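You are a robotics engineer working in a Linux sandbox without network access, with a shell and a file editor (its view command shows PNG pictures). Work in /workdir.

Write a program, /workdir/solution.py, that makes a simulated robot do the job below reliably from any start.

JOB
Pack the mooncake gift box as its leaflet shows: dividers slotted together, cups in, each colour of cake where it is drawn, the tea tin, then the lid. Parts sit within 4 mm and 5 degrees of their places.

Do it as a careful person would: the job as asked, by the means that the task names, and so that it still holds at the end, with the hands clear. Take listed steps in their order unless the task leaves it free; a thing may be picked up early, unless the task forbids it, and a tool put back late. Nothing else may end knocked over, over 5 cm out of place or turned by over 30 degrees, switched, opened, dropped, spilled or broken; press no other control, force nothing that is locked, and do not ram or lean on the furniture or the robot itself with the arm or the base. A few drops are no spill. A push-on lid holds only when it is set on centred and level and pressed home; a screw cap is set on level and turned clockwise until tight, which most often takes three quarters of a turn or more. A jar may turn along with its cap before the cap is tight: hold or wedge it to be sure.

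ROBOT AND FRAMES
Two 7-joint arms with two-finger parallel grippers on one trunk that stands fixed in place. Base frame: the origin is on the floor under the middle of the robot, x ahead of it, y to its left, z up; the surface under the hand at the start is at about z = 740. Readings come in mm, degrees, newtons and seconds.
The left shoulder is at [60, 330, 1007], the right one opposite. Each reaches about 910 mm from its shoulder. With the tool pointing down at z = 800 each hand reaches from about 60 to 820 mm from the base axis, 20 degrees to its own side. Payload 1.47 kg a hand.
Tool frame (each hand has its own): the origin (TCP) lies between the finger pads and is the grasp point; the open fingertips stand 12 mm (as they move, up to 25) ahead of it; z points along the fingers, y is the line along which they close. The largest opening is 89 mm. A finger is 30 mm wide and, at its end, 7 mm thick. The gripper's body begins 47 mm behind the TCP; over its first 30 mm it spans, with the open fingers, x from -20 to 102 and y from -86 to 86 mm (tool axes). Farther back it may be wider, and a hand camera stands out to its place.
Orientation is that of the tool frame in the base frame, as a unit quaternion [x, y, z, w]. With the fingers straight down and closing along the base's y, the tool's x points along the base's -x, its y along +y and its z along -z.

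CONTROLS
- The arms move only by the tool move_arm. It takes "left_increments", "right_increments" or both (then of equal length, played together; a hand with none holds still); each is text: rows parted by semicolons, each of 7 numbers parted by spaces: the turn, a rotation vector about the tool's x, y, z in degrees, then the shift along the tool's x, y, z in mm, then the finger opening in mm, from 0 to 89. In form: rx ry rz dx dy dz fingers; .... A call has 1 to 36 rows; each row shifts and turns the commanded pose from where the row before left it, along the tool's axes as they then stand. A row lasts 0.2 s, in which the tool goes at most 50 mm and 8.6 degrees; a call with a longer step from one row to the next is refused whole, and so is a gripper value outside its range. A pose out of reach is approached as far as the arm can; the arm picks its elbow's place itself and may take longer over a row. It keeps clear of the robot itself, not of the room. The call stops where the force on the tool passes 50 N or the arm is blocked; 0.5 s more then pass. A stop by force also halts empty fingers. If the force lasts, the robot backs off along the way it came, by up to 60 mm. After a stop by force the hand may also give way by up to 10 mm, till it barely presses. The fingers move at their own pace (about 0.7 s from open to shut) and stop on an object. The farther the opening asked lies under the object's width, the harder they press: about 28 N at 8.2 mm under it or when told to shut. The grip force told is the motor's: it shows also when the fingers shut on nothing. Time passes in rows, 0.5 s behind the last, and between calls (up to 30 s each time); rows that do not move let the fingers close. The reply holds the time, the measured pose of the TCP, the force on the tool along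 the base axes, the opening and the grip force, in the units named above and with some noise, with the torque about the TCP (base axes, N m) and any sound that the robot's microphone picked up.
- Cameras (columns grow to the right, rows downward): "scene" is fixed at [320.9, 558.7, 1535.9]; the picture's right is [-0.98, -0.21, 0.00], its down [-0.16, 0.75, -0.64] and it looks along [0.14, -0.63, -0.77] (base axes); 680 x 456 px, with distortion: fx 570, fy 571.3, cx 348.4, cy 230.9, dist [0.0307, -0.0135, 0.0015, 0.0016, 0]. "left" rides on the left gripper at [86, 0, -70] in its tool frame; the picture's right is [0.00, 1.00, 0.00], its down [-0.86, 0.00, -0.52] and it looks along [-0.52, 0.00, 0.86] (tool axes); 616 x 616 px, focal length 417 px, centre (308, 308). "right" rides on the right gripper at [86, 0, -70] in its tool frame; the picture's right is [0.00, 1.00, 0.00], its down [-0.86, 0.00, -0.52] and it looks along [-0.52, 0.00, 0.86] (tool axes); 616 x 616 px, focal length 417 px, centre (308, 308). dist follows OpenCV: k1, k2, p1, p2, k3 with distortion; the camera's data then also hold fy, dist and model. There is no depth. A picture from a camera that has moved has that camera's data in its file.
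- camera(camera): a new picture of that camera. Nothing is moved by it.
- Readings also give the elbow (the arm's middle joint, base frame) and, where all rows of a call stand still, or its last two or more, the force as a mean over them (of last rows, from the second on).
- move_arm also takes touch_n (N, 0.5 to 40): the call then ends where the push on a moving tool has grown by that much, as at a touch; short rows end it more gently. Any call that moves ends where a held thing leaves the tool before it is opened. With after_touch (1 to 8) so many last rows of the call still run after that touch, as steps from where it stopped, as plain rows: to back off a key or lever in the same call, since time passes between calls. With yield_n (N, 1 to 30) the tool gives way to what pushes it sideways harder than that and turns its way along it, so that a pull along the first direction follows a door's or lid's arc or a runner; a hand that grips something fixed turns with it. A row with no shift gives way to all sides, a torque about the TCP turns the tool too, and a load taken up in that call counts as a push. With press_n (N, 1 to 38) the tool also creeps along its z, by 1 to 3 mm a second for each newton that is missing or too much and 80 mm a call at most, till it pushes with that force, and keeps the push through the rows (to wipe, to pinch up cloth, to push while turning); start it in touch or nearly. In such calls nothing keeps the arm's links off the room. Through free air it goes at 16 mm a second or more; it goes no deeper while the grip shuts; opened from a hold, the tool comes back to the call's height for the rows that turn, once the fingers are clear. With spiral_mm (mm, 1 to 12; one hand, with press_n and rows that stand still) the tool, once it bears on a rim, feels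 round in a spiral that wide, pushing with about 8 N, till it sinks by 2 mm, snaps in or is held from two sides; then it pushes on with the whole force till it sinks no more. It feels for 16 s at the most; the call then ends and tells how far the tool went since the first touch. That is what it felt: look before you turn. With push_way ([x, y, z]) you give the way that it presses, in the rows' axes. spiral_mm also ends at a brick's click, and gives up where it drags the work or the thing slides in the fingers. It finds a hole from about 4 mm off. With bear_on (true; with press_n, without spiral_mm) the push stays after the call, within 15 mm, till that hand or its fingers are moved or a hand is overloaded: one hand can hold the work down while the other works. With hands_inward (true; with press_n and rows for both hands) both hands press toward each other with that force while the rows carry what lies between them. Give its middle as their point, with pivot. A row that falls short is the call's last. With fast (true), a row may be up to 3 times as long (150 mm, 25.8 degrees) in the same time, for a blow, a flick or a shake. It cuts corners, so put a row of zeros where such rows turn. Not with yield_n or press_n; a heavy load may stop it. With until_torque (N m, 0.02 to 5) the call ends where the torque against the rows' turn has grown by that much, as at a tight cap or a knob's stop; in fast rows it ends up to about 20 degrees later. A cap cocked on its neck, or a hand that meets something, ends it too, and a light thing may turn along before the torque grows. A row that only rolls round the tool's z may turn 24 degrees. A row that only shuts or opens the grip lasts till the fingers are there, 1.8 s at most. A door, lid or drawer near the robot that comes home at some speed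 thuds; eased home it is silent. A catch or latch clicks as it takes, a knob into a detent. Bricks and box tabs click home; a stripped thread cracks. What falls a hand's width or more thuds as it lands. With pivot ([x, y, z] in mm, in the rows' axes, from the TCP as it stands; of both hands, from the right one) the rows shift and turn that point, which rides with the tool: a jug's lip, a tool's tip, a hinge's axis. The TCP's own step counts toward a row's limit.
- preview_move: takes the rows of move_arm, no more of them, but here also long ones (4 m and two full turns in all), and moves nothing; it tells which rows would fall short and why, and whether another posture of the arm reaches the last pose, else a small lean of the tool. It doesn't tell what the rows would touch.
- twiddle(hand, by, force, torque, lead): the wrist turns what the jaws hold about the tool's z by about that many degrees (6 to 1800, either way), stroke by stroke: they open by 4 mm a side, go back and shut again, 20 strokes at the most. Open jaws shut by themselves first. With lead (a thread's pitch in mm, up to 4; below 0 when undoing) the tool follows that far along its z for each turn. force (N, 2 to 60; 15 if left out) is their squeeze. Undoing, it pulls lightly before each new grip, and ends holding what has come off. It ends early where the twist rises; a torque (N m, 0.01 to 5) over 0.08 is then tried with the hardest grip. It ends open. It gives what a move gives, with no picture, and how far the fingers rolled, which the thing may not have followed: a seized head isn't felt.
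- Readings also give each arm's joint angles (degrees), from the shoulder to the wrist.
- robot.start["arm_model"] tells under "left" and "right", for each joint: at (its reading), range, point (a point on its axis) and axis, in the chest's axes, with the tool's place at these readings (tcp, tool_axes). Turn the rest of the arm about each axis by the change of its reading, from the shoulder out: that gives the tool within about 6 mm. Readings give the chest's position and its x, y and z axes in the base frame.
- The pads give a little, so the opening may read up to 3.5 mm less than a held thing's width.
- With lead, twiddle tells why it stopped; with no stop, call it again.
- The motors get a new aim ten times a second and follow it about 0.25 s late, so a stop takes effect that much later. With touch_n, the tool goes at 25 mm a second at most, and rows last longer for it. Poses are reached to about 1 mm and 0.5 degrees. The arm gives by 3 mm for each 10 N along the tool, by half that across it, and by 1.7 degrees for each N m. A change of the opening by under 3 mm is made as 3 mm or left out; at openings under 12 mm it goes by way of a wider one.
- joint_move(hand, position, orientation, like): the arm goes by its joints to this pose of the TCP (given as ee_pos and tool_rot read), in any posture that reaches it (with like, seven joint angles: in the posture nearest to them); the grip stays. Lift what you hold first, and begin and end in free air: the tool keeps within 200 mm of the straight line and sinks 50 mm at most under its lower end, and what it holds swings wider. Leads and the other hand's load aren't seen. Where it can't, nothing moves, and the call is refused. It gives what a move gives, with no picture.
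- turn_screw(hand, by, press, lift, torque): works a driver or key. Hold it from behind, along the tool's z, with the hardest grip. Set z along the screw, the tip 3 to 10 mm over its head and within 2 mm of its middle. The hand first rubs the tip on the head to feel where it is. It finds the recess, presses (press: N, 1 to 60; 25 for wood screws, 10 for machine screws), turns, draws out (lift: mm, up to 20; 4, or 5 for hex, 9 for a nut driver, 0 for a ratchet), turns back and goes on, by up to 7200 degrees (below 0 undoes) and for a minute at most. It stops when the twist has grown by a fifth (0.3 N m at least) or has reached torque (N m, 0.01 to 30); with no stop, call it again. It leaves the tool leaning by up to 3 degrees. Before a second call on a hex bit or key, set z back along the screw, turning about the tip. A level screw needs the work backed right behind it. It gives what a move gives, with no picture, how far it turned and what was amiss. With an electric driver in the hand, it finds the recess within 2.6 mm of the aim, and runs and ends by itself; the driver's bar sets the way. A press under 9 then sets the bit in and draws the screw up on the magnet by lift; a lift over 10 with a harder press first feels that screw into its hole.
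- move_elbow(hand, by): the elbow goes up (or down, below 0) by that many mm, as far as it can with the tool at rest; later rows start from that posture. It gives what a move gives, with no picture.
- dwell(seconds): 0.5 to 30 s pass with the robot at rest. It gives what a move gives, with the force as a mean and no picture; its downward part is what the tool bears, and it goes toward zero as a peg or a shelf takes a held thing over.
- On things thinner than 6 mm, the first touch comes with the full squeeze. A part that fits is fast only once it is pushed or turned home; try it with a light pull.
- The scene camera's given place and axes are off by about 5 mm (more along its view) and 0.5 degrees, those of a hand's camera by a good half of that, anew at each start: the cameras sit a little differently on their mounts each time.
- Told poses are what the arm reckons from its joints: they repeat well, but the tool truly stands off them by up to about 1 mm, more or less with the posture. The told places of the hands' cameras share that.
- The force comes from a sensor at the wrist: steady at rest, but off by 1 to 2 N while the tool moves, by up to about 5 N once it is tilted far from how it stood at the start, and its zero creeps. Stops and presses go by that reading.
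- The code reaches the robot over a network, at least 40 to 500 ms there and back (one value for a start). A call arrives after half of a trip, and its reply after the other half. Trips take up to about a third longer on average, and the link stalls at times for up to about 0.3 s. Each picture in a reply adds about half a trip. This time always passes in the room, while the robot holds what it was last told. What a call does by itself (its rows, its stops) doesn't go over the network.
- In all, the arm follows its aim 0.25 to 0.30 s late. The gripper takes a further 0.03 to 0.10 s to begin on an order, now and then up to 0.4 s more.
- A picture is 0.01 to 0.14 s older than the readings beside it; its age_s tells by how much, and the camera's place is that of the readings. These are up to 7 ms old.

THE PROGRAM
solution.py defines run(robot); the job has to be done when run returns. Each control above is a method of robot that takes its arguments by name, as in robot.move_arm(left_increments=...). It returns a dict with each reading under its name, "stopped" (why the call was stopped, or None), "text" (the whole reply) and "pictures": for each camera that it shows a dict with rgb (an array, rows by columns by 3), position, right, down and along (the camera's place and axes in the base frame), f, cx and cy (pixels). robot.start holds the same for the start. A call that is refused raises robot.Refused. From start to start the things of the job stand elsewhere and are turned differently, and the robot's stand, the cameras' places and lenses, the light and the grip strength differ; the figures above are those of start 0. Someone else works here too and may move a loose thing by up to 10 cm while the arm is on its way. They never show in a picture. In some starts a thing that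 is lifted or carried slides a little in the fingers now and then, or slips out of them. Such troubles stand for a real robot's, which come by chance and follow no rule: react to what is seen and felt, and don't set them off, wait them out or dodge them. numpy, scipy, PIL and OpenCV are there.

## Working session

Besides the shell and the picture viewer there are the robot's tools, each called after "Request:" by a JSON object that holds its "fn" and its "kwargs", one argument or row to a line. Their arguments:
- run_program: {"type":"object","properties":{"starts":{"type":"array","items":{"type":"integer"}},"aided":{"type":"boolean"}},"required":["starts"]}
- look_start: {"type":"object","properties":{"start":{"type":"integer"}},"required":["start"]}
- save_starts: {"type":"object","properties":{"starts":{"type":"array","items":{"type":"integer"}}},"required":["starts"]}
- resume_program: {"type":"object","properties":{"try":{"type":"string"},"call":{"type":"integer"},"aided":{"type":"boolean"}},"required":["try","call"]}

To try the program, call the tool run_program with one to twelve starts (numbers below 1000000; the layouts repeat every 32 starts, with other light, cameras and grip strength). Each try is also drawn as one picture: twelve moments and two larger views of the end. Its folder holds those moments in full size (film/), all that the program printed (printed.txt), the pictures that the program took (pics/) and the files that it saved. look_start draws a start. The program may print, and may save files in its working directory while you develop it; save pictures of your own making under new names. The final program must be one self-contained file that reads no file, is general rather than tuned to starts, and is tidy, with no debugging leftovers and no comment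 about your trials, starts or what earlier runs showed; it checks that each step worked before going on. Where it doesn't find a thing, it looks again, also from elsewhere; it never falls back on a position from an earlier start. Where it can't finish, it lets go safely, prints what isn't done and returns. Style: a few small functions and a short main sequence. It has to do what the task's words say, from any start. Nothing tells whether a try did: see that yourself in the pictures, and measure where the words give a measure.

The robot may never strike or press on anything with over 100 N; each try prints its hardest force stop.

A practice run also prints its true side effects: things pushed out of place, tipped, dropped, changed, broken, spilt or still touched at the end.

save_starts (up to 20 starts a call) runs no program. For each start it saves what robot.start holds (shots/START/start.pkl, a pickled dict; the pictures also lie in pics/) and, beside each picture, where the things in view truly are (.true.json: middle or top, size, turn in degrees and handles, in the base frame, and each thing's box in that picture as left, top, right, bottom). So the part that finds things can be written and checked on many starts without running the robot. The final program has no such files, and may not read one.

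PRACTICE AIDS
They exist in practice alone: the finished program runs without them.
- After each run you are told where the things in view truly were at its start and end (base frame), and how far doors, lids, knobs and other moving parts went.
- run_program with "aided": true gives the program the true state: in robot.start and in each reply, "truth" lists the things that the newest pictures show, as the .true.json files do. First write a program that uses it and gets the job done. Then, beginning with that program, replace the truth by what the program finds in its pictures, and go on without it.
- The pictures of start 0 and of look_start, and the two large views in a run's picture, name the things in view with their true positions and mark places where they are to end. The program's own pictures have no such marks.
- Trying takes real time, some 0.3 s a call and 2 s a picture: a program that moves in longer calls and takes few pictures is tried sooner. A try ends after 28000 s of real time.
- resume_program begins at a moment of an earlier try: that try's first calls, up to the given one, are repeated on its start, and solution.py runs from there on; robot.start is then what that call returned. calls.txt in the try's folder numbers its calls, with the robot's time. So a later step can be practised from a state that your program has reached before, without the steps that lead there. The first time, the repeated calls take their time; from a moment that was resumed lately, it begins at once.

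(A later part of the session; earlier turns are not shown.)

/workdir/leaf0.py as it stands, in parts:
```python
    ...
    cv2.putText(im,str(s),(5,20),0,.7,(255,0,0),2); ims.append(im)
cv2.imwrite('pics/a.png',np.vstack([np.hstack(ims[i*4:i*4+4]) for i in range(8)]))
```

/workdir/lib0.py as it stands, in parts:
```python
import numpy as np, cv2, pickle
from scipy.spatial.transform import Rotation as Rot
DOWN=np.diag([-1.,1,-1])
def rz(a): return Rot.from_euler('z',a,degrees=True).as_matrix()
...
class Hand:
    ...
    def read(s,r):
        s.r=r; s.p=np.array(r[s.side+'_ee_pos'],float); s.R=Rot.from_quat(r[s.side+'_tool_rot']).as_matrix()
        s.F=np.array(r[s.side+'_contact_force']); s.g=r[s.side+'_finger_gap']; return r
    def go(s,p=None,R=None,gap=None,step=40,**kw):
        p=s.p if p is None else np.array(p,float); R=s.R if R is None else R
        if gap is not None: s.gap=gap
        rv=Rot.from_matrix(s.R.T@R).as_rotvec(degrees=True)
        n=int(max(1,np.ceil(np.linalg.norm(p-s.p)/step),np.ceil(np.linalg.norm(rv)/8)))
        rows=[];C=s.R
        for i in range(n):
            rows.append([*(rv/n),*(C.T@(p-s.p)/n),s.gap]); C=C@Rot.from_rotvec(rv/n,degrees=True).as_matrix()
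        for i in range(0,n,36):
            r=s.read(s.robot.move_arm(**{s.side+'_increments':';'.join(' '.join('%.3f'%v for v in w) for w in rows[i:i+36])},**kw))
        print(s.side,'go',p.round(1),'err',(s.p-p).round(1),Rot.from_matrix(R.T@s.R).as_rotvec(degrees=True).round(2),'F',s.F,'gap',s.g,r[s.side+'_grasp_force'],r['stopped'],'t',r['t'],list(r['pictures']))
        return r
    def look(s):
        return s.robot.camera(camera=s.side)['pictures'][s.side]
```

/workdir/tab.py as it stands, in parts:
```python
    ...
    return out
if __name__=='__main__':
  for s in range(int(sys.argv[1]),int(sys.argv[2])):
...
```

```bash
cd /workdir; cat > mont.py <<'E'
import cv2,numpy as np,sys,glob
def mont(files,out='pics/a.png',cols=3,size=None,crop=None):
    ims=[]
    for f in files:
        im=cv2.imread(f) if isinstance(f,str) else f
        if crop: im=im[crop[1]:crop[3],crop[0]:crop[2]]
        if size: im=cv2.resize(im,(size,int(size*im.shape[0]/im.shape[1])),interpolation=cv2.INTER_AREA if size<im.shape[1] else cv2.INTER_CUBIC)
        im=im.copy()
        if isinstance(f,str): cv2.putText(im,f.split('/')[-1][:-4],(4,14),0,.5,(255,255,0),1)
        ims.append(im)
    H=max(i.shape[0] for i in ims); W=max(i.shape[1] for i in ims)
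    ims=[cv2.copyMakeBorder(i,0,H-i.shape[0],0,W-i.shape[1],0) for i in ims]
    while len(ims)%cols: ims.append(np.zeros_like(ims[0]))
    cv2.imwrite(out,np.vstack([np.hstack(ims[i:i+cols]) for i in range(0,len(ims),cols)]))
if __name__=='__main__':
    d=sys.argv[1]; cols=int(sys.argv[2]); size=int(sys.argv[3])
    fs=[sorted(glob.glob(f'{d}/pics/{int(n):03d}_*.png'))[0] for n in sys.argv[4:]] or sorted(glob.glob(f'{d}/pics/*.png'))[3:]
    mont(fs,cols=cols,size=size)
E
python3 mont.py runs/005_start0 3 616 12 21 26 35 44 48
```

```text
(no output)
```

View /workdir/pics/a.png

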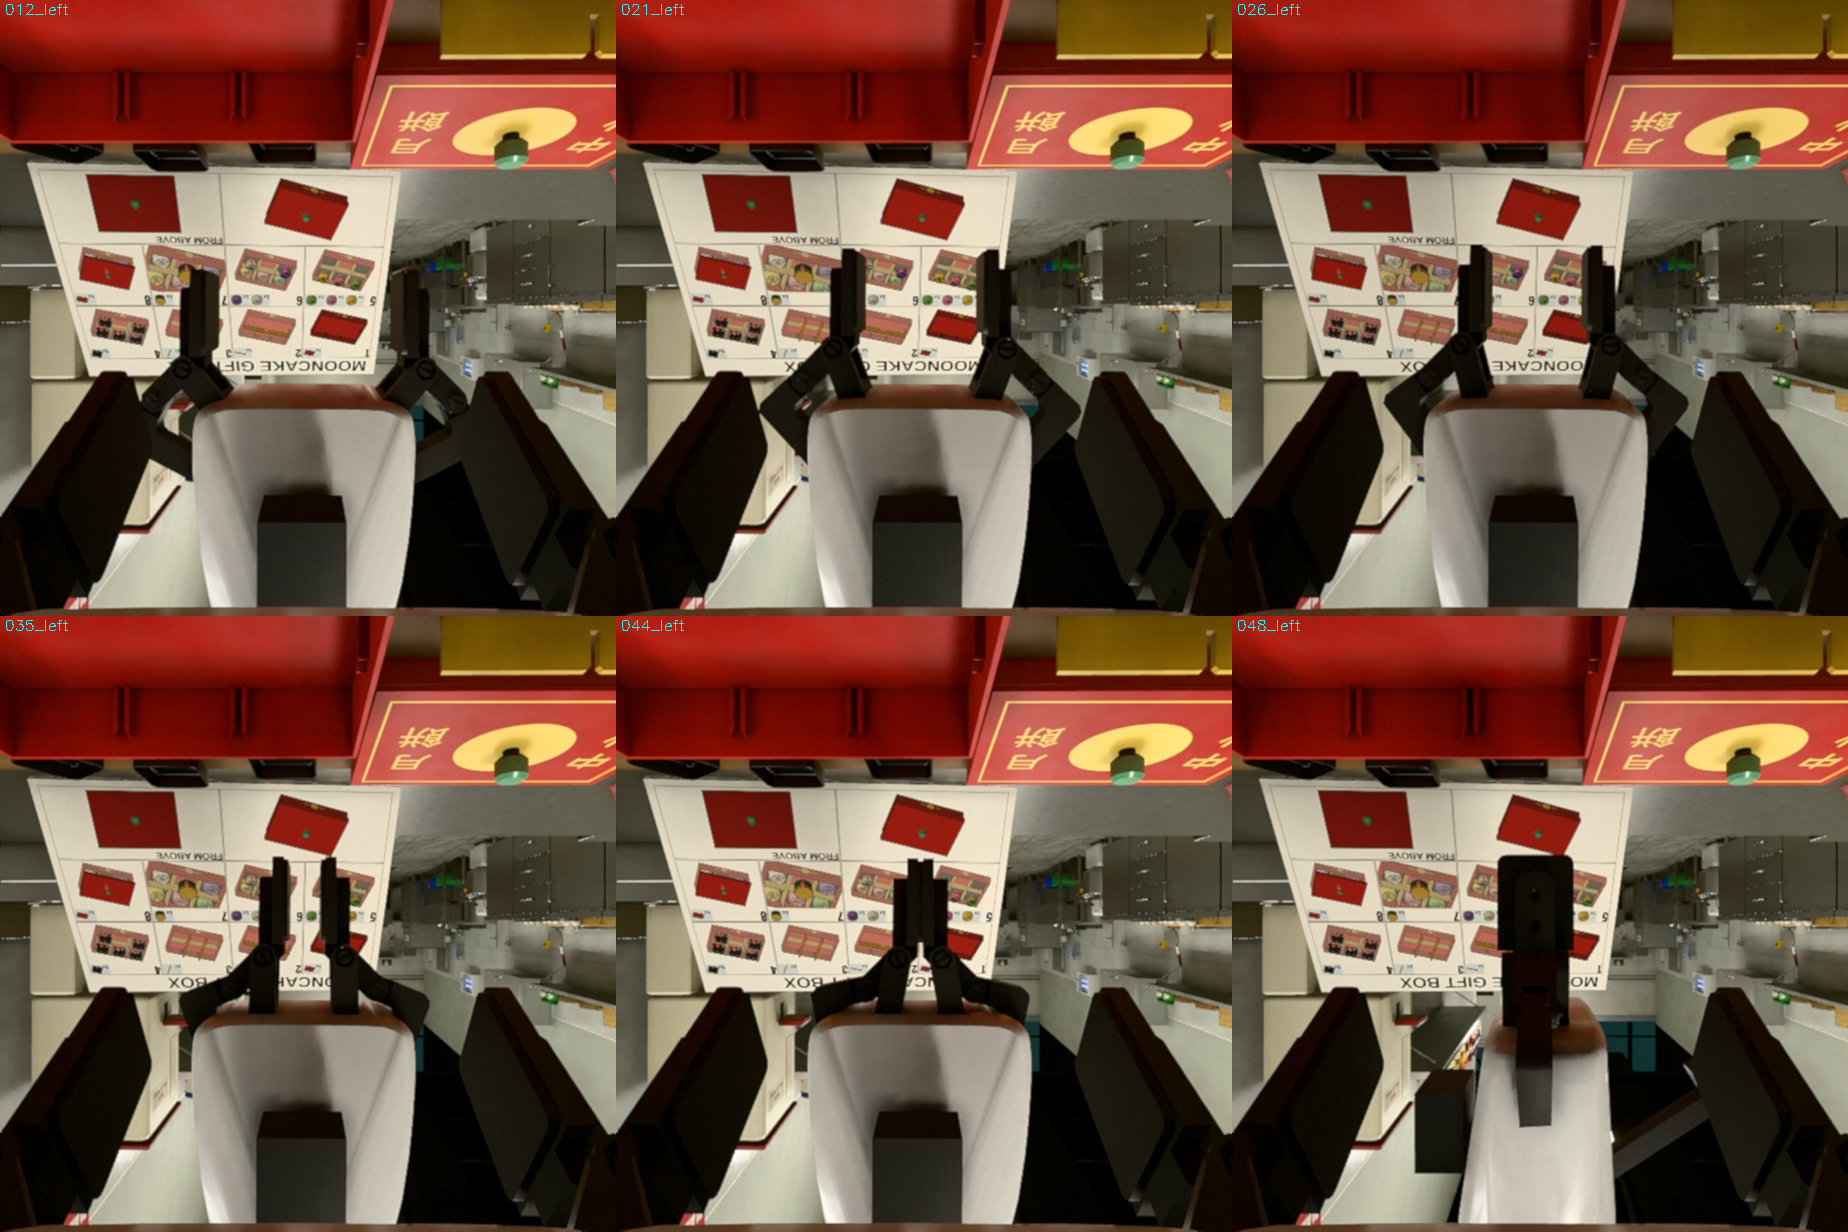

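```bash
cd /workdir; python3 mont.py runs/005_start0 3 616 59 68 72 77 80 82 85 87 46
```

```text
(no output)
```

View /workdir/pics/a.png

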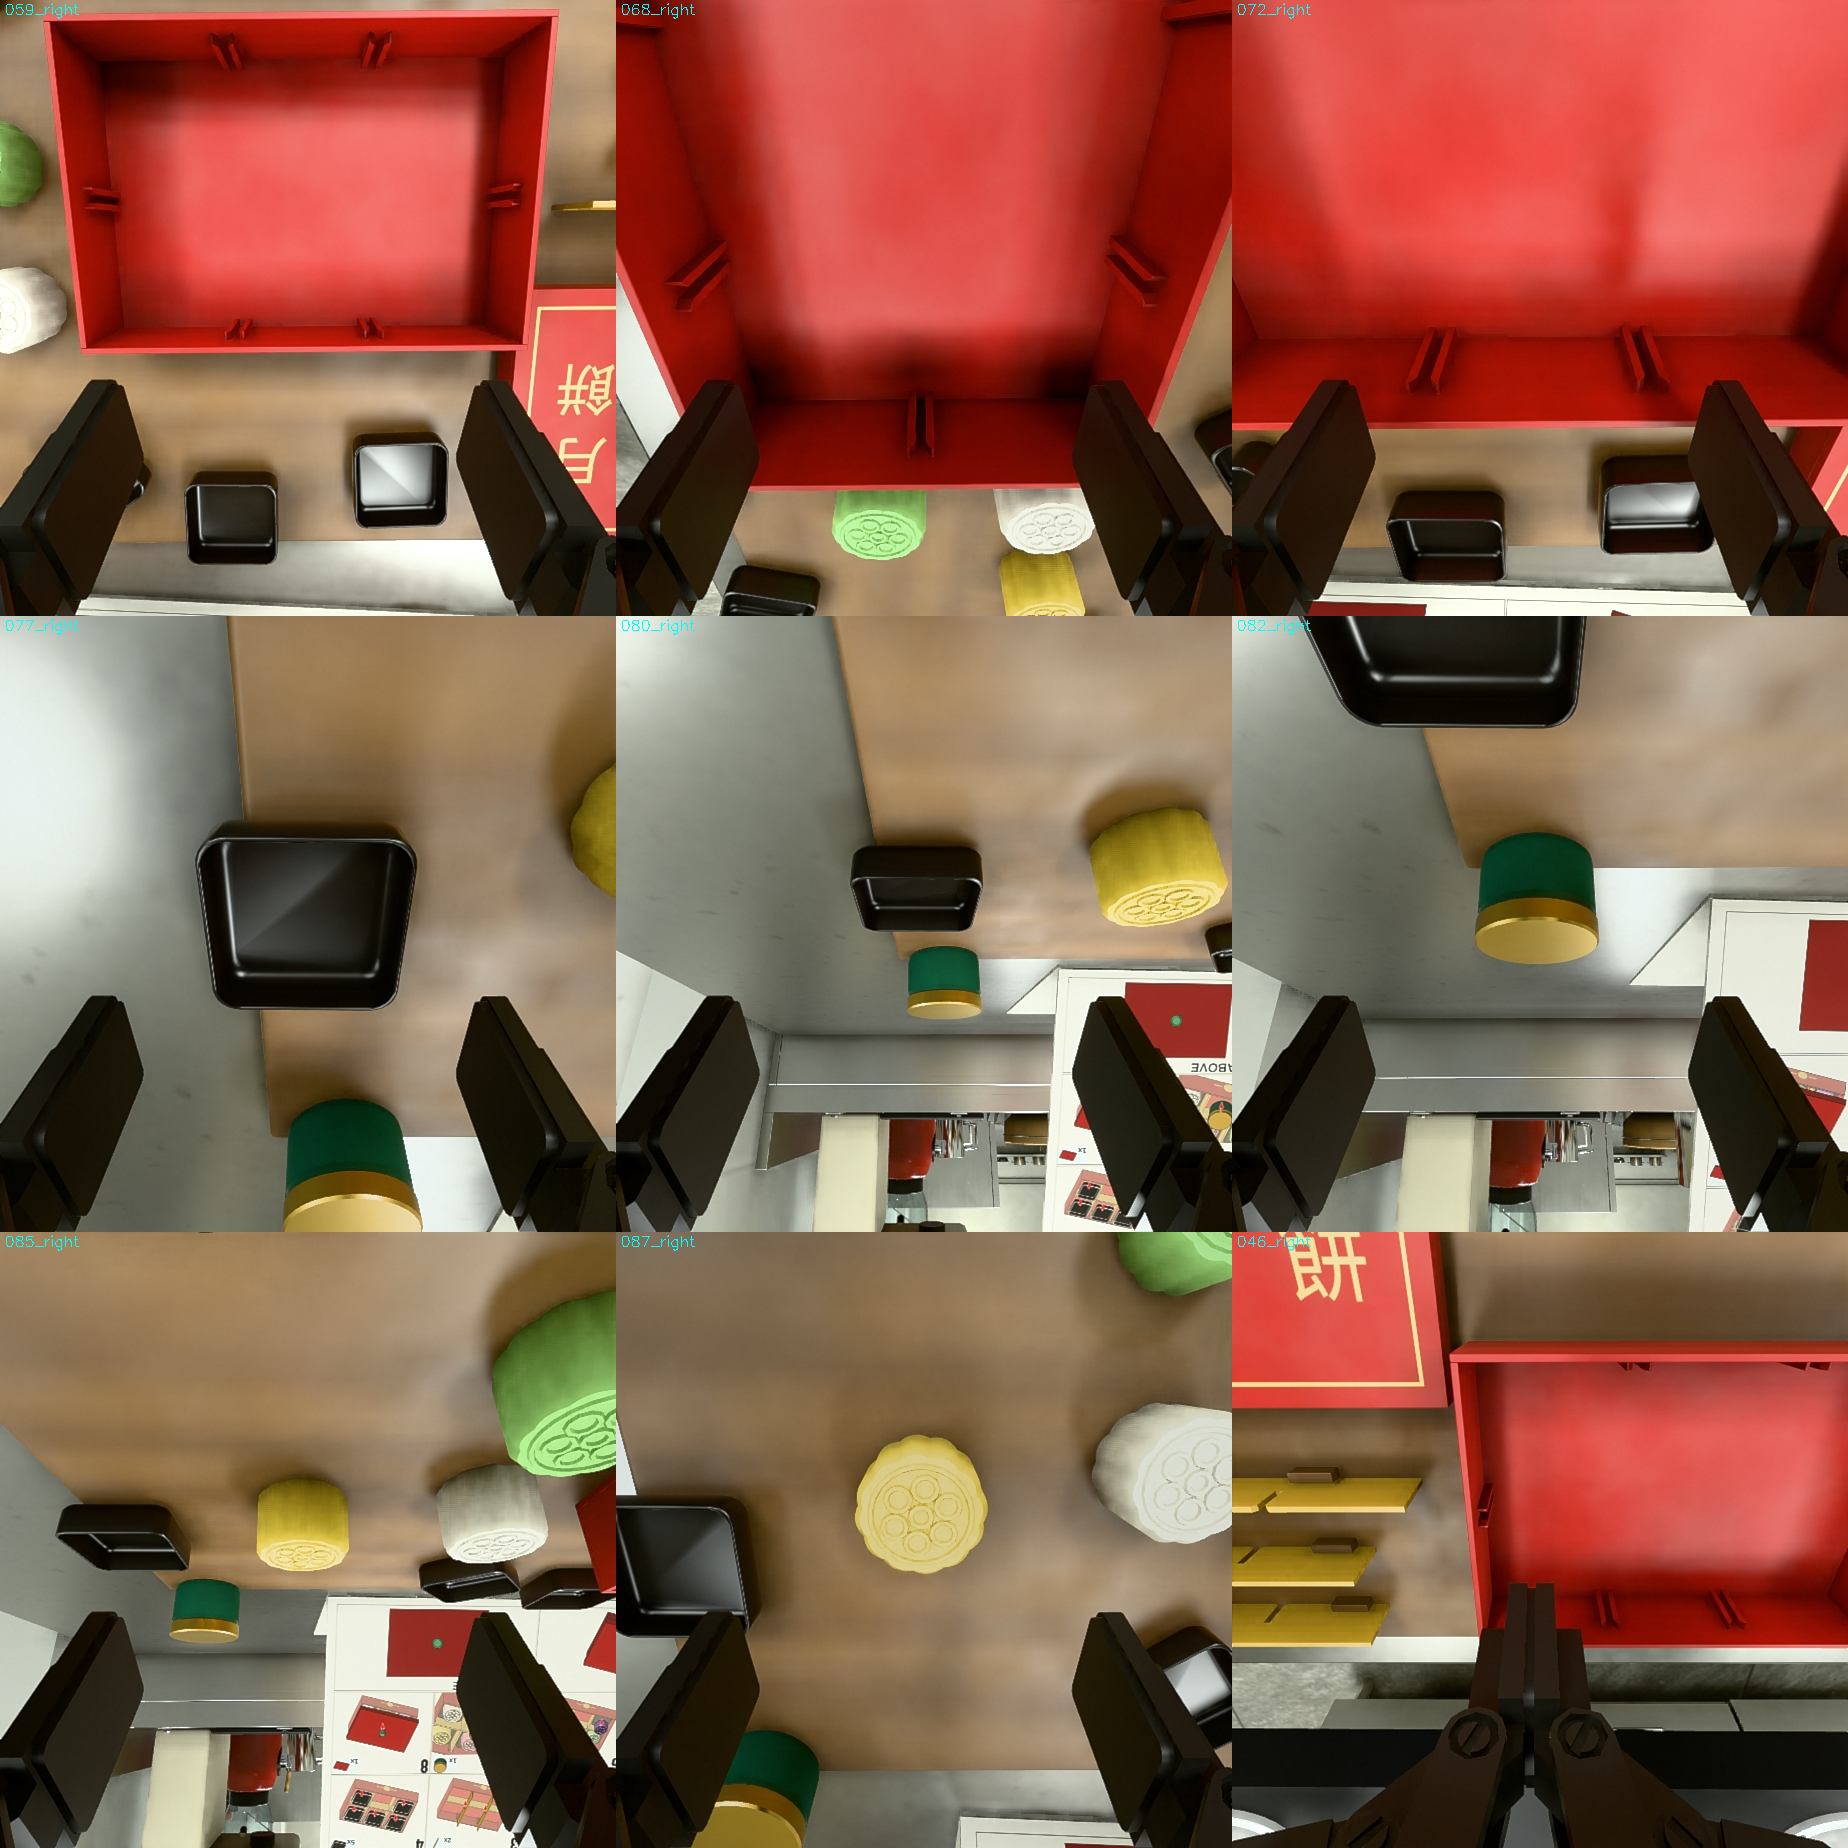

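```bash
cd /workdir; python3 - <<'E'
s=open('lib0.py').read()
s=s.replace("import numpy as np, cv2, pickle","import numpy as np, cv2, pickle\nnp.set_printoptions(suppress=True,precision=2)")
s=s.replace("r['stopped'],'t',r['t'],list(r['pictures']))","'T',r[s.side+'_torque'],r['stopped'] or '',[ (k,v) for k,v in r.items() if 'sound' in k or 'heard' in k] or '')")
s+='''    def grip(s,gap,n=4):
        s.gap=gap; r=s.read(s.robot.move_arm(**{s.side+'_increments':';'.join(['0 0 0 0 0 0 %.2f'%gap]*n)}))
        print(s.side,'grip',gap,'->',s.g,r[s.side+'_grasp_force'],'F',s.F,r['stopped'] or ''); return r
def tip(g): return np.interp(g,[0,15,30,46,57,70,89],[24,24.8,24.4,22.6,20.7,17.7,12])
def show(robot,name,cam='scene'):
    for t in robot.camera(camera=cam)['truth']:
        if name in t['name']: print('   ',t['name'],t['centre'],t['yaw'],t['tilt'],t['foot_top_z'],t['size'])
'''
open('lib0.py','w').write(s)
E
cat lib0.py > solution.py; cat >> solution.py <<'E'
def run(robot):
    T={t['name']:t for t in robot.start['truth']}
    b=T['mooncake box']; B=np.array(b['centre'])*[1,1,0]; Y=rz(b['yaw']+90)
    L=Hand(robot,'left'); Rr=Hand(robot,'right')
    Rr.go([450,-450,1000],DOWN)
    R=rz(90)@DOWN
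    L.go([491,171,860],R,gap=20); L.look()
    L.go([491,171,797],R,step=15); L.go([491,171,797],R); L.grip(0); L.look()
    L.go([491,171,860],R,step=10); L.look()
    L.go(B+[0,0,850],R); L.go(B+[0,0,850],R); L.look()
    L.go(B+[0,0,795],R,touch_n=5); L.look()
    L.grip(20); L.go(B+[0,0,880],R); show(robot,'div','left')
    for x,y in ((446,36.5),(401,-36.5)):
        L.go([x,170-25,880],R); L.go([x,170-25,797],R,step=15); L.go([x,170-25,797],R); L.grip(0); L.look()
        L.go([x,170-25,870],R,step=10)
        L.go(B+[-25,y,855],DOWN); L.go(B+[-25,y,855],DOWN); L.look()
        L.go(B+[-25,y,795],DOWN,touch_n=5); L.look()
        L.grip(20); L.go(B+[-25,y,880],DOWN); show(robot,'div','left')
    L.go([400,300,1000],DOWN)
    # cup from inside
    c=np.array([588,-430,0.])
    Rr.go(c+[0,0,850],DOWN,gap=15); Rr.go(c+[0,0,757+24.5],DOWN,step=15); Rr.go(c+[0,0,757+24.5],DOWN)
    for g in (22,25,28,31,34): 
        r=Rr.grip(g)
        if r['right_grasp_force']>2 or Rr.g<g-1: break
    Rr.look(); Rr.go(c+[0,0,850],DOWN,step=10); show(robot,'cup','right')
E
```

```text
(no output)
```

Request:
{"fn": "run_program", "kwargs": {
  "starts": [0],
  "aided": true
}}

```text
start 0: the program ran to its end; ended at 97 s after 57 calls; force stops 0; side effects: gift cup5 is still touched; picture: runs/006_start0/film.png
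truly, at the start (base frame, mm): long divider middle [491.0, 171.0, 770.0], turned -90.0 degrees; short divider middle [401.0, 170.0, 770.0], turned -90.0 degrees; short divider middle [446.0, 170.0, 770.0], turned -90.0 degrees; cake cup middle [658.0, -20.0, 761.0], turned -88.0 degrees; mooncake middle [468.0, -248.0, 767.0], turned 80.0 degrees; cake cup middle [685.0, -125.0, 761.0], turned 90.0 degrees; mooncake middle [365.0, -252.0, 765.0], turned -161.0 degrees; cake cup middle [656.0, -214.0, 761.0], turned 37.0 degrees; mooncake middle [560.0, -333.0, 767.0], turned -158.0 degrees; cake cup middle [388.0, -363.0, 761.0], turned 70.0 degrees; mooncake middle [389.0, -466.0, 762.0], turned 56.0 degrees; cake cup middle [588.0, -430.0, 761.0], turned 180.0 degrees; mooncake middle [548.0, -244.0, 767.0], turned -33.0 degrees; tea tin middle [709.0, -413.0, 772.0], turned 94.0 degrees; mooncake box lid middle [616.0, 157.0, 774.0], turned -90.0 degrees; mooncake box middle [488.0, -79.0, 776.0], turned -90.0 degrees
truly, at the end (base frame, mm): long divider middle [488.0, -79.0, 774.0], turned -90.0 degrees; short divider middle [486.0, -115.0, 796.0], turned 180.0 degrees; short divider middle [488.0, -42.0, 774.0], turned 180.0 degrees; cake cup middle [658.0, -20.0, 761.0], turned -88.0 degrees; mooncake middle [468.0, -248.0, 767.0], turned 80.0 degrees; cake cup middle [685.0, -125.0, 761.0], turned 90.0 degrees; mooncake middle [365.0, -252.0, 765.0], turned -161.0 degrees; cake cup middle [656.0, -214.0, 761.0], turned 37.0 degrees; mooncake middle [560.0, -333.0, 767.0], turned -158.0 degrees; cake cup middle [388.0, -363.0, 761.0], turned 70.0 degrees; mooncake middle [389.0, -467.0, 762.0], turned 56.0 degrees; cake cup middle [589.0, -430.0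, 829.0], turned 180.0 degrees; mooncake middle [548.0, -244.0, 767.0], turned -33.0 degrees; tea tin middle [709.0, -413.0, 772.0], turned 94.0 degrees; mooncake box lid middle [616.0, 157.0, 774.0], turned -90.0 degrees; mooncake board middle [543.0, -79.0, 751.0], turned -90.0 degrees
.01, -0.01, 0.0]  
left go [401. 145. 797.] err [ 0.7 -0.2  0.3] [-0.08 -0.08  0.08] F [0.3 0.  0.2] gap 20.1 0.1 T [-0.01, 0.04, 0.0]  
left grip 0 -> 2.6 24.8 F [-1.2  0.   0.6] 
left go [401. 145. 870.] err [-0.3  0.2 -0.1] [0.   0.   0.08] F [-0.1 -0.3 -0.6] gap 2.6 25.0 T [0.03, -0.01, -0.01]  
left go [ 463.  -115.5  855. ] err [ 0.  -0.2  0.3] [ 0.   -0.23 -0.11] F [-0.3 -0.3  0.2] gap 2.6 25.1 T [0.04, -0.05, 0.0]  
left go [ 463.  -115.5  855. ] err [0.1 0.2 0.4] [ 0.11 -0.11 -0.23] F [ 0.   0.  -0.3] gap 2.6 24.9 T [0.0, 0.0, 0.0]  
left go [ 463.  -115.5  795. ] err [-0.3  0.  48.9] [0.   0.11 0.11] F [-0.8  0.3  1. ] gap 2.6 25.5 T [-0.02, 0.01, -0.01] stopped in row 1 (left hand): the force on the tool changed by as much as was asked; the commanded pose now lies on the row's line, as far along as the tool got 
left grip 20 -> 20.1 0.1 F [-0.3  0.   0.1] 
left go [ 463.  -115.5  880. ] err [ 0.   0.7 -0.6] [0.   0.11 0.11] F [-0.4  0.2 -0.2] gap 20.1 0.0 T [-0.02, -0.06, -0.01]  
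    long divider [488.0, -79.0, 774.0] -90.0 0 [756.0, 792.0] [214.0, 3.0, 36.0]
    short divider [486.0, -115.0, 796.0] 180.0 18 [756.0, 835.0] [144.0, 3.0, 36.0]
    short divider [488.0, -42.0, 774.0] 180.0 0 [756.0, 792.0] [144.0, 3.0, 36.0]
left go [ 400.  300. 1000.] err [ 0.  -1.   0.8] [0.   0.11 0.11] F [-0.3 -0.2  0. ] gap 20.1 0.0 T [0.03, -0.05, -0.01]  
right go [ 588. -430.  850.] err [-0.8 -1.1  0.8] [ 0.23  0.   -0.11] F [-0.2  0.   0.3] gap 14.9 0.1 T [0.0, -0.03, 0.01]  
right go [ 588.  -430.   781.5] err [ 0.6  0.6 -0.2] [ 0.11  0.   -0.11] F [-0.2  0.1  0.5] gap 14.9 0.0 T [0.0, -0.07, 0.0]  
right go [ 588.  -430.   781.5] err [-0.4 -0.5 -0.2] [-0.34  0.11  0.  ] F [-0.2 -0.2  0. ] gap 14.9 0.0 T [0.04, -0.03, -0.01]  
right grip 22 -> 22.1 0.1 F [-0.2  0.   0.2] 
right grip 25 -> 24.1 0.1 F [-0.3 -0.1 -0.2] 
right grip 28 -> 27.7 0.1 F [-0.3 -0.2 -0.2] 
right grip 31 -> 30.0 0.0 F [-0.2  0.  -0.3] 
right grip 34 -> 34.0 0.0 F [-0.2  0.1  0. ] 
right go [ 588. -430.  850.] err [ 0.2  0.7 -1.4] [ 0.11  0.   -0.11] F [-0.2 -0.1  0.1] gap 34.0 0.1 T [0.03, -0.03, 0.0]  
    cake cup [658.0, -20.0, 761.0] -88.0 0 [752.0, 770.0] [57.0, 57.0, 18.0]
    cake cup [685.0, -125.0, 761.0] 90.0 0 [752.0, 770.0] [57.0, 57.0, 18.0]
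    cake cup [656.0, -214.0, 761.0] 37.0 0 [752.0, 770.0] [57.0, 57.0, 18.0]
    cake cup [388.0, -363.0, 761.0] 70.0 0 [752.0, 770.0] [57.0, 57.0, 18.0]
    cake cup [589.0, -430.0, 829.0] 180.0 0 [820.0, 838.0] [57.0, 57.0, 18.0]
```

```bash
cd /workdir; cut -c1-250 runs/006_start0/printed.txt | head -32;  python3 mont.py runs/006_start0 4 480
```

```text
right go [ 450. -450. 1000.] err [0.7 0.3 0.5] [-0.11 -0.11  0.  ] F [0.2 0.  0.1] gap 88.8 0.0 T [0.0, 0.03, 0.01]  
left go [491. 171. 860.] err [0.5 0.3 0.2] [-0.16  0.    0.16] F [0.1 0.  0.1] gap 20.1 0.0 T [0.0, 0.0, 0.0]  
left go [491. 171. 797.] err [-0.2 -0.9 -0.1] [-0.16  0.   -0.16] F [ 0.  -0.2  0.2] gap 20.1 0.1 T [0.02, 0.0, 0.0]  
left go [491. 171. 797.] err [-0.2  0.5  0.4] [ 0.41 -0.08 -0.16] F [ 0.1 -0.3 -0.1] gap 20.1 0.0 T [0.04, 0.0, 0.01]  
left grip 0 -> 2.6 24.3 F [-0.2 -0.2 -0.2] 
left go [491. 171. 860.] err [-0.3  0.   0.6] [0.   0.   0.32] F [-0.3 -0.1 -0.4] gap 2.6 24.9 T [0.01, -0.05, 0.0]  
left go [488. -79. 850.] err [1.5 0.  0.2] [-0.08  0.24 -0.32] F [ 0.3  0.1 -0.2] gap 2.6 25.2 T [-0.02, 0.04, 0.0]  
left go [488. -79. 850.] err [-0.8 -0.2 -0.1] [-0.24 -0.08  0.32] F [ 0.  -0.4 -0.2] gap 2.6 25.4 T [0.06, -0.01, 0.0]  
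left go [488. -79. 795.] err [ 0.2 -0.4  6.3] [ 0.32 -0.16  0.08] F [ 0.1 -0.7  0.3] gap 2.6 24.8 T [0.03, 0.0, 0.01] stopped in row 2 (left hand): the force on the tool changed by as much as was asked; the commanded pose now lies on the row's line, 
left grip 20 -> 20.1 0.1 F [-0.1 -0.2 -0.1] 
left go [488. -79. 880.] err [0.1 0.9 0.7] [-0.24  0.24 -0.4 ] F [ 0.  -0.3  0.3] gap 20.1 0.1 T [0.04, -0.02, 0.0]  
    long divider [489.0, -80.0, 774.0] -90.0 0 [756.0, 792.0] [214.0, 3.0, 36.0]
    short divider [401.0, 170.0, 770.0] -90.0 0 [752.0, 788.0] [144.0, 3.0, 36.0]
    short divider [446.0, 170.0, 770.0] -90.0 0 [752.0, 788.0] [144.0, 3.0, 36.0]
left go [446. 145. 880.] err [ 1.  -0.1  0.4] [-0.   -0.16  0.16] F [0.3 0.1 0.1] gap 20.1 0.0 T [0.0, 0.04, 0.0]  
left go [446. 145. 797.] err [-0.1  0.1 -0.5] [-0.16 -0.16  0.08] F [ 0.1  0.1 -0.1] gap 20.1 0.0 T [-0.01, 0.02, 0.0]  
left go [446. 145. 797.] err [-0.2  0.3 -0.6] [0.   0.32 0.08] F [-0.1 -0.2 -0.2] gap 20.1 0.1 T [0.03, -0.02, 0.0]  
left grip 0 -> 2.6 25.1 F [-0.5  0.1  0.3] 
left go [446. 145. 870.] err [ 0.5 -0.5  0.8] [-0.4  -0.08  0.08] F [-0.1 -0.1 -0.2] gap 2.6 24.7 T [0.01, -0.01, 0.0]  
left go [463.  -42.5 855. ] err [0.6 0.  0.2] [ 0.11  0.   -0.34] F [-0.2  0.2  0.1] gap 2.6 25.2 T [-0.05, -0.03, 0.0]  
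left go [463.  -42.5 855. ] err [ 0.7 -0.2  0.4] [0.11 0.   0.  ] F [-0.2  0.  -0.3] gap 2.6 25.4 T [0.0, -0.03, 0.0]  
left go [463.  -42.5 795. ] err [-0.2  0.3  5.6] [0.11 0.   0.  ] F [ 0.3 -0.3  0.4] gap 2.6 24.7 T [0.03, 0.03, 0.01] stopped in row 2 (left hand): the force on the tool changed by as much as was asked; the commanded pose now lies on the row's line,
left grip 20 -> 20.1 0.1 F [0.  0.  0.1] 
left go [463.  -42.5 880. ] err [-1.4  0.1 -0.1] [-0.23 -0.23  0.11] F [-0.4  0.1 -0.2] gap 20.1 0.0 T [-0.01, -0.06, 0.0]  
    long divider [488.0, -79.0, 774.0] -90.0 0 [756.0, 792.0] [214.0, 3.0, 36.0]
    short divider [401.0, 170.0, 770.0] -90.0 0 [752.0, 788.0] [144.0, 3.0, 36.0]
    short divider [488.0, -42.0, 774.0] 180.0 0 [756.0, 792.0] [144.0, 3.0, 36.0]
left go [401. 145. 880.] err [ 0.8  0.2 -0.2] [ 0.08  0.08 -0.16] F [-0.4  0.   0.1] gap 20.1 0.0 T [0.0, -0.05, 0.0]  
left go [401. 145. 797.] err [-0.5 -0.4 -0.2] [-0.08 -0.08  0.08] F [-0.1  0.1 -0.3] gap 20.1 0.1 T [-0.01, -0.01, 0.0]  
left go [401. 145. 797.] err [ 0.7 -0.2  0.3] [-0.08 -0.08  0.08] F [0.3 0.  0.2] gap 20.1 0.1 T [-0.01, 0.04, 0.0]  
left grip 0 -> 2.6 24.8 F [-1.2  0.   0.6] 
left go [401. 145. 870.] err [-0.3  0.2 -0.1] [0.   0.   0.08] F [-0.1 -0.3 -0.6] gap 2.6 25.0 T [0.03, -0.01, -0.01]  
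```

View /workdir/pics/a.png

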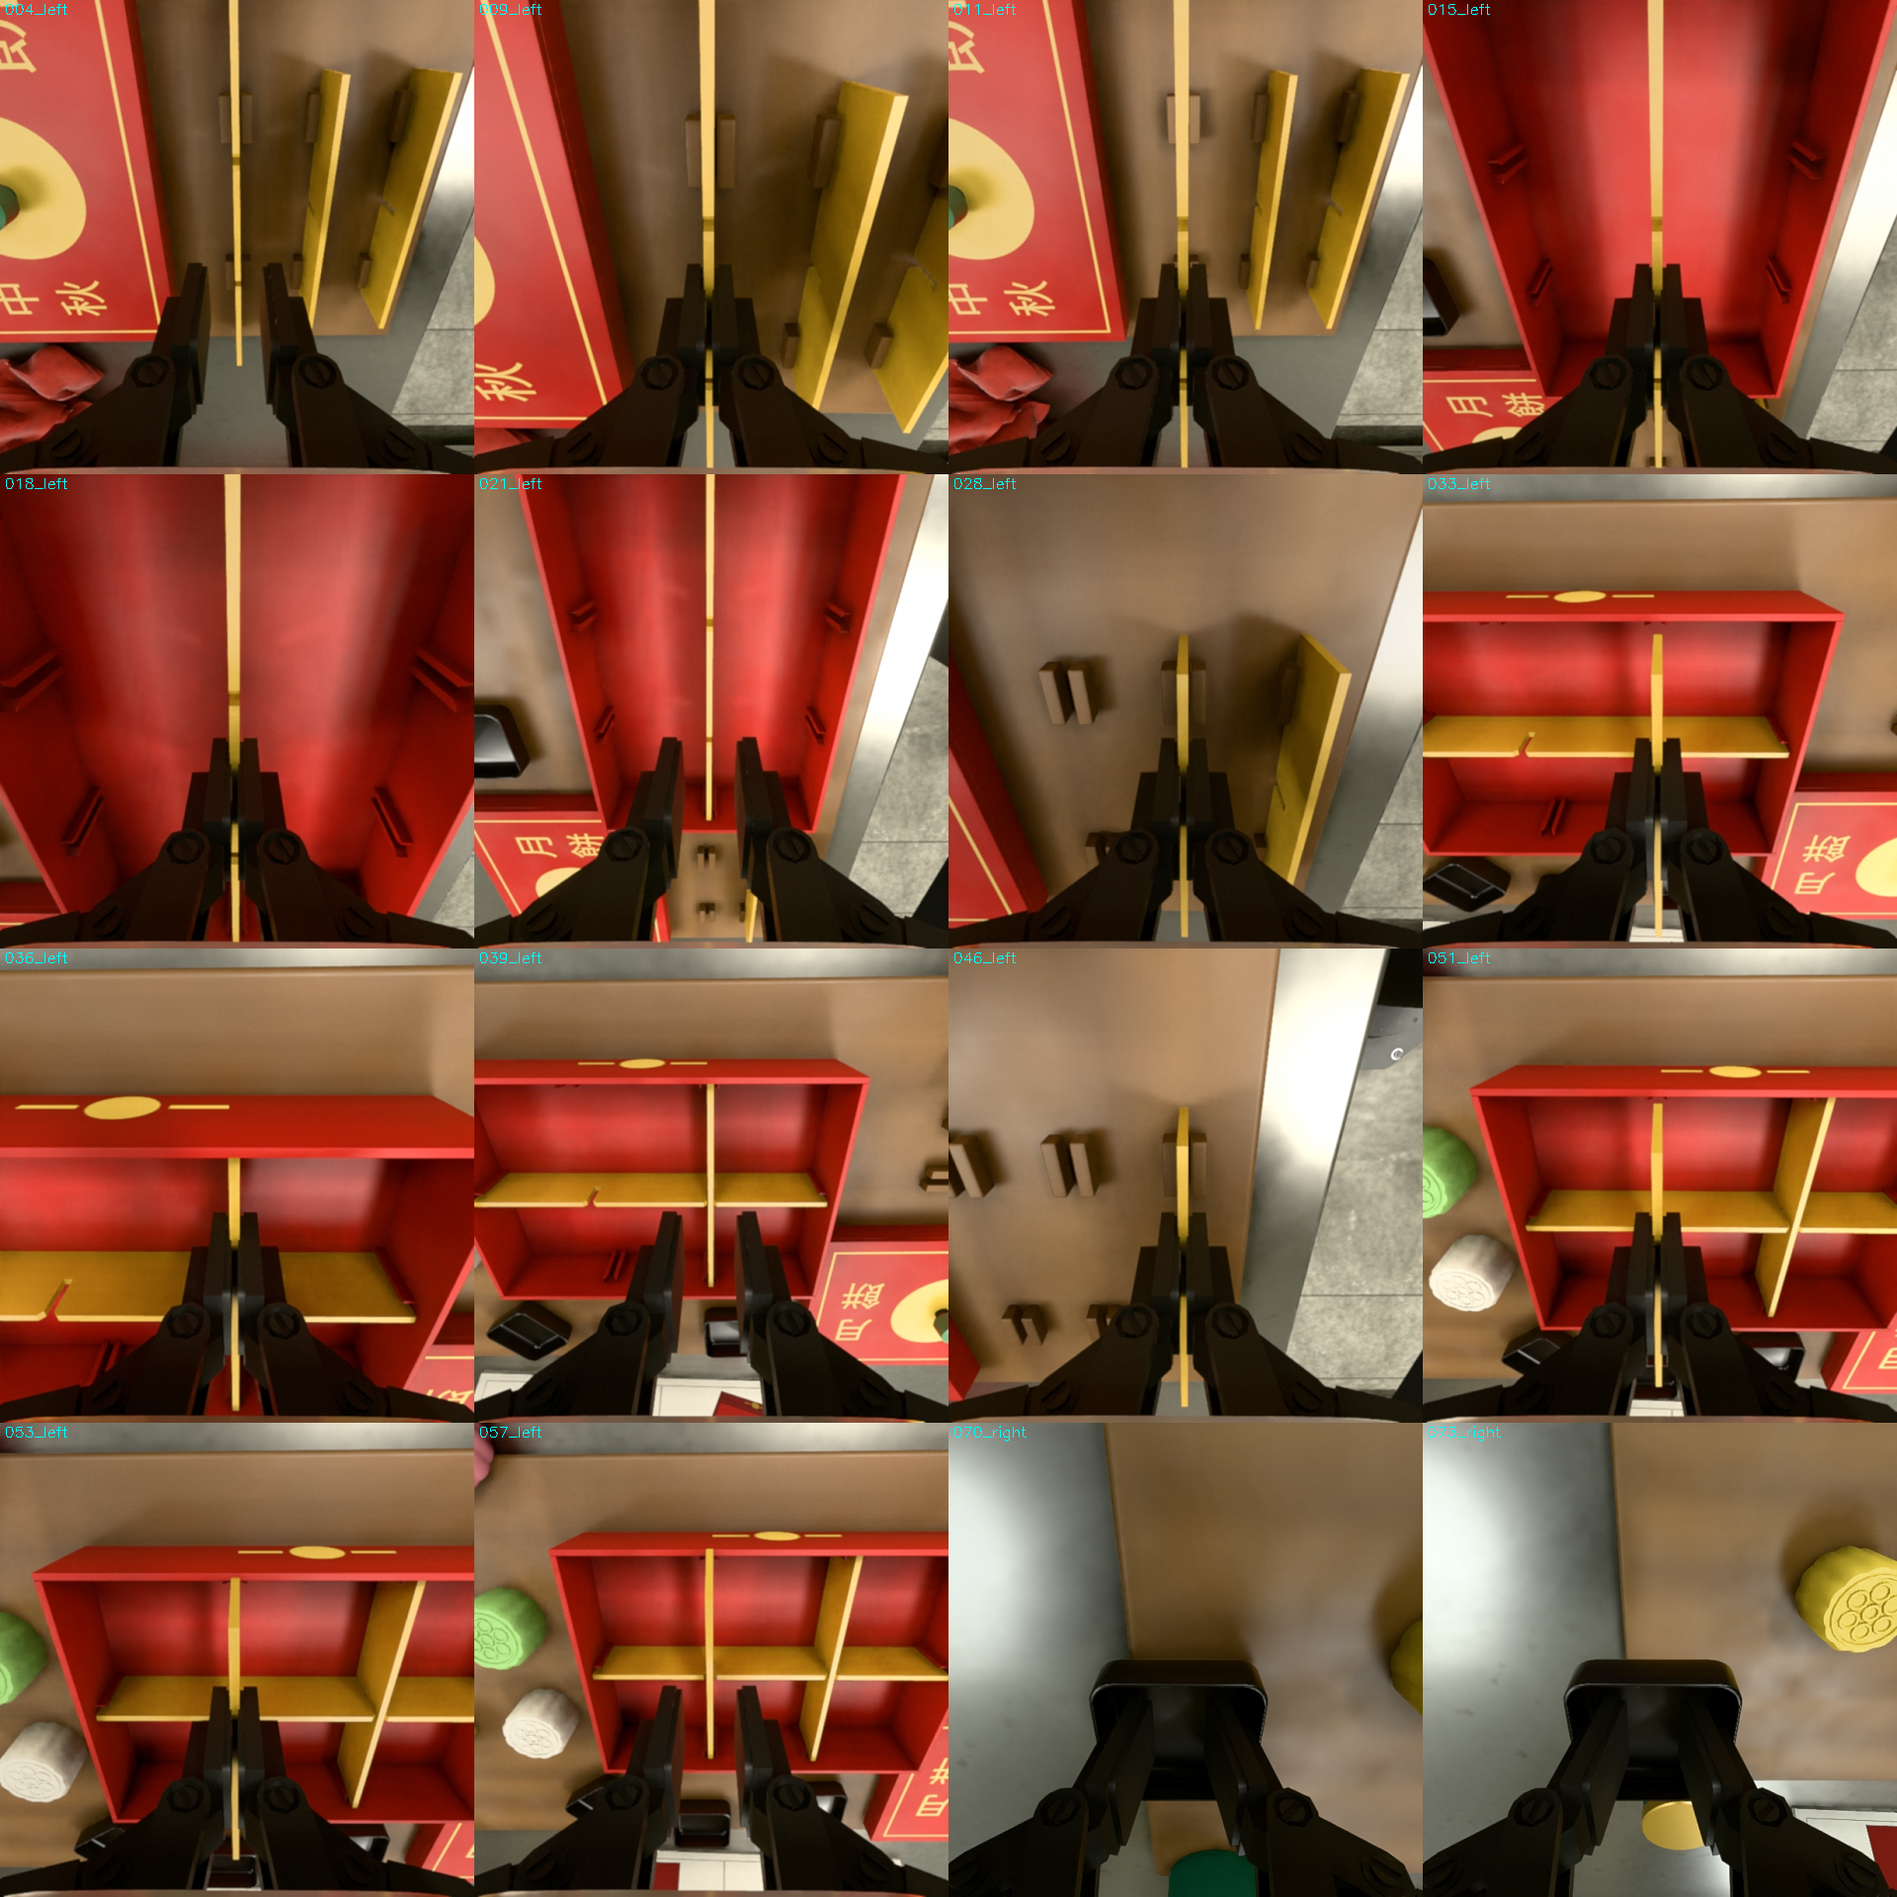

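```bash
cd /workdir; cat lib0.py > solution.py; cat >> solution.py <<'E'
def run(robot):
    L=Hand(robot,'left'); H=Hand(robot,'right')
    H.go([560,-333,900],DOWN)
    p0=H.p.copy(); c=np.zeros(3)
    def mv(d,n=1,**kw):
        nonlocal c
        c=c+d; d=DOWN@np.array(d,float)/n
        r=H.read(robot.move_arm(right_increments=';'.join(['0 0 0 %.3f %.3f %.3f 89'%tuple(d)]*n),**kw))
        print(c,H.p-p0-c,Rot.from_matrix(H.R@DOWN.T).as_rotvec(degrees=True),r['right_joint angles'])
    for i in range(4): mv([0,0,-40],2); mv([0,0,40],2)
    print('small')
    for i in range(8): mv([.3,0,0])
    for i in range(8): mv([0,-.3,0])
    print('slow')
    for i in range(2): mv([0,0,-20],20); mv([0,0,20],20)
    print('steps')
    for i in range(6): mv([0,0,-3])
    for c,gs in (([560,-333,0],(47,45.5,44.5)),([548,-244,0],(45,44,43)),([468,-248,0],(44,42,41,40))):
        c=np.array(c,float)
        H.go(c+[0,0,850],DOWN,gap=60); H.go(c+[0,0,771+22.6],DOWN,step=15)
        for g in gs:
            H.grip(52); H.grip(g,5); H.go(c+[0,0,771+22.6+15],DOWN,step=5); 
            print([t['centre'] for t in robot.camera(camera='right')['truth'] if t['name']=='mooncake' and np.hypot(*(t['centre'][:2]-c[:2]))<20])
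            H.go(c+[0,0,771+22.6],DOWN,step=5)
        H.grip(60); H.go(c+[0,0,850],DOWN)
E
```

```text
(no output)
```

Request:
{"fn": "run_program", "kwargs": {
  "starts": [0],
  "aided": true
}}

```text
start 0: the program ran to its end; ended at 158 s after 97 calls; force stops 0; side effects: none; picture: runs/007_start0/film.png
truly, at the start (base frame, mm): long divider middle [491.0, 171.0, 770.0], turned -90.0 degrees; short divider middle [401.0, 170.0, 770.0], turned -90.0 degrees; short divider middle [446.0, 170.0, 770.0], turned -90.0 degrees; cake cup middle [658.0, -20.0, 761.0], turned -88.0 degrees; mooncake middle [468.0, -248.0, 767.0], turned 80.0 degrees; cake cup middle [685.0, -125.0, 761.0], turned 90.0 degrees; mooncake middle [365.0, -252.0, 765.0], turned -161.0 degrees; cake cup middle [656.0, -214.0, 761.0], turned 37.0 degrees; mooncake middle [560.0, -333.0, 767.0], turned -158.0 degrees; cake cup middle [388.0, -363.0, 761.0], turned 70.0 degrees; mooncake middle [389.0, -466.0, 762.0], turned 56.0 degrees; cake cup middle [588.0, -430.0, 761.0], turned 180.0 degrees; mooncake middle [548.0, -244.0, 767.0], turned -33.0 degrees; tea tin middle [709.0, -413.0, 772.0], turned 94.0 degrees; mooncake box lid middle [616.0, 157.0, 774.0], turned -90.0 degrees; mooncake box middle [488.0, -79.0, 776.0], turned -90.0 degrees
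truly, at the end (base frame, mm): long divider middle [491.0, 171.0, 770.0], turned -90.0 degrees; short divider middle [401.0, 170.0, 770.0], turned -90.0 degrees; short divider middle [446.0, 170.0, 770.0], turned -90.0 degrees; cake cup middle [658.0, -20.0, 761.0], turned -88.0 degrees; mooncake middle [468.0, -249.0, 767.0], turned 75.0 degrees; cake cup middle [685.0, -125.0, 761.0], turned 90.0 degrees; mooncake middle [365.0, -252.0, 765.0], turned -161.0 degrees; cake cup middle [656.0, -214.0, 761.0], turned 37.0 degrees; mooncake middle [560.0, -333.0, 767.0], turned -159.0 degrees; cake cup middle [388.0, -363.0, 761.0], turned 70.0 degrees; mooncake middle [389.0, -467.0, 762.0], turned 56.0 degrees; cake cup middle [588.0, -430.0, 761.0], turned 180.0 degrees; mooncake middle [548.0, -243.0, 767.0], turned -33.0 degrees; tea tin middle [709.0, -413.0, 772.0], turned 94.0 degrees; mooncake box lid middle [616.0, 157.0, 774.0], turned -90.0 degrees; mooncake box middle [488.0, -79.0, 776.0], turned -90.0 degrees
0.1 F [-0.2 -0.1  0. ] 
right grip 43 -> 43.9 2.1 F [-0.1 -0.2  0.3] 
right go [ 548.  -244.   808.6] err [-0.3 -0.7  0.1] [ 0.   -0.11  0.11] F [-0.1 -0.1 -0.8] gap 43.9 2.4 T [0.02, -0.02, -0.01]  
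[[547.0, -245.0, 782.0]]
right go [ 548.  -244.   793.6] err [0.9 1.1 0.1] [ 0.    0.11 -0.46] F [-0.3 -0.3  1.1] gap 43.9 1.7 T [0.0, -0.01, 0.0]  
right grip 60 -> 60.1 0.1 F [-0.2 -0.1  0. ] 
right go [ 548. -244.  850.] err [-0.1 -0.7  0. ] [0.   0.   0.11] F [-0.1 -0.4  0. ] gap 60.1 0.1 T [0.05, -0.03, 0.0]  
right go [ 468. -248.  850.] err [-0.3  0.3 -0.6] [ 0.11 -0.11  0.  ] F [-0.3 -0.4 -0.2] gap 60.1 0.1 T [0.05, -0.04, -0.01]  
right go [ 468.  -248.   793.6] err [0.3 0.6 0.8] [0.   0.11 0.  ] F [ 0.  -0.2  0.1] gap 60.1 0.1 T [0.02, -0.01, 0.0]  
right grip 52 -> 52.1 0.0 F [-0.1  0.   0.3] 
right grip 44 -> 44.6 1.1 F [-0.2  0.   0.2] 
right go [ 468.  -248.   808.6] err [-0.1 -0.7  0.4] [0. 0. 0.] F [-0.2 -0.1 -0.5] gap 44.6 0.9 T [0.03, -0.03, -0.01]  
[[468.0, -249.0, 783.0]]
right go [ 468.  -248.   793.6] err [0.1 0.4 0. ] [0.   0.11 0.  ] F [-0.2  0.   0. ] gap 44.6 0.3 T [0.02, -0.05, 0.0]  
right grip 52 -> 52.1 0.0 F [-0.4 -0.1  0. ] 
right grip 42 -> 43.2 2.7 F [-0.3 -0.1  0.5] 
right go [ 468.  -248.   808.6] err [ 0.6  0.5 -0.2] [0.   0.11 0.  ] F [-0.4 -0.2 -0.3] gap 41.9 0.0 T [0.03, -0.07, -0.01] stopped in row 3 (right hand): the held thing left the tool; the commanded pose is now the measured one 
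[[468.0, -248.0, 767.0]]
right go [ 468.  -248.   793.6] err [ 0.4 -0.4  1.7] [-0.11  0.    0.11] F [0.2 0.3 3.3] gap 43.2 2.6 T [0.02, -0.03, 0.0]  
right grip 52 -> 52.1 0.0 F [-0.1 -0.3 -0.3] 
right grip 41 -> 42.2 3.3 F [-0.2 -0.3  0.1] 
right go [ 468.  -248.   808.6] err [-0.4  0.   0.1] [0.   0.   0.11] F [-0.3 -0.1 -0.6] gap 42.2 3.2 T [0.01, -0.05, 0.0]  
[[468.0, -248.0, 782.0]]
right go [ 468.  -248.   793.6] err [-0.2  0.1 -0.1] [0.   0.11 0.11] F [-0.2 -0.3  0.1] gap 42.2 3.4 T [0.01, -0.06, 0.0]  
right grip 52 -> 52.1 0.1 F [-0.3 -0.2  0. ] 
right grip 40 -> 41.9 4.1 F [-0.5 -0.1  0.6] 
right go [ 468.  -248.   808.6] err [0.3 0.4 0.4] [ 0.    0.   -0.23] F [-0.3 -0.3 -1. ] gap 41.9 4.0 T [0.04, -0.05, 0.0]  
[[469.0, -248.0, 783.0]]
right go [ 468.  -248.   793.6] err [0.2 0.  0.1] [0.11 0.11 0.34] F [-0.7 -0.3  0.5] gap 41.9 4.4 T [0.02, -0.06, 0.0]  
right grip 60 -> 59.7 0.1 F [-0.4 -0.2  0. ] 
right go [ 468. -248.  850.] err [-0.6 -0.2 -0.9] [ 0.   -0.23 -0.23] F [-0.4 -0.3 -0.6] gap 59.7 0.1 T [0.05, -0.07, 0.0]
```

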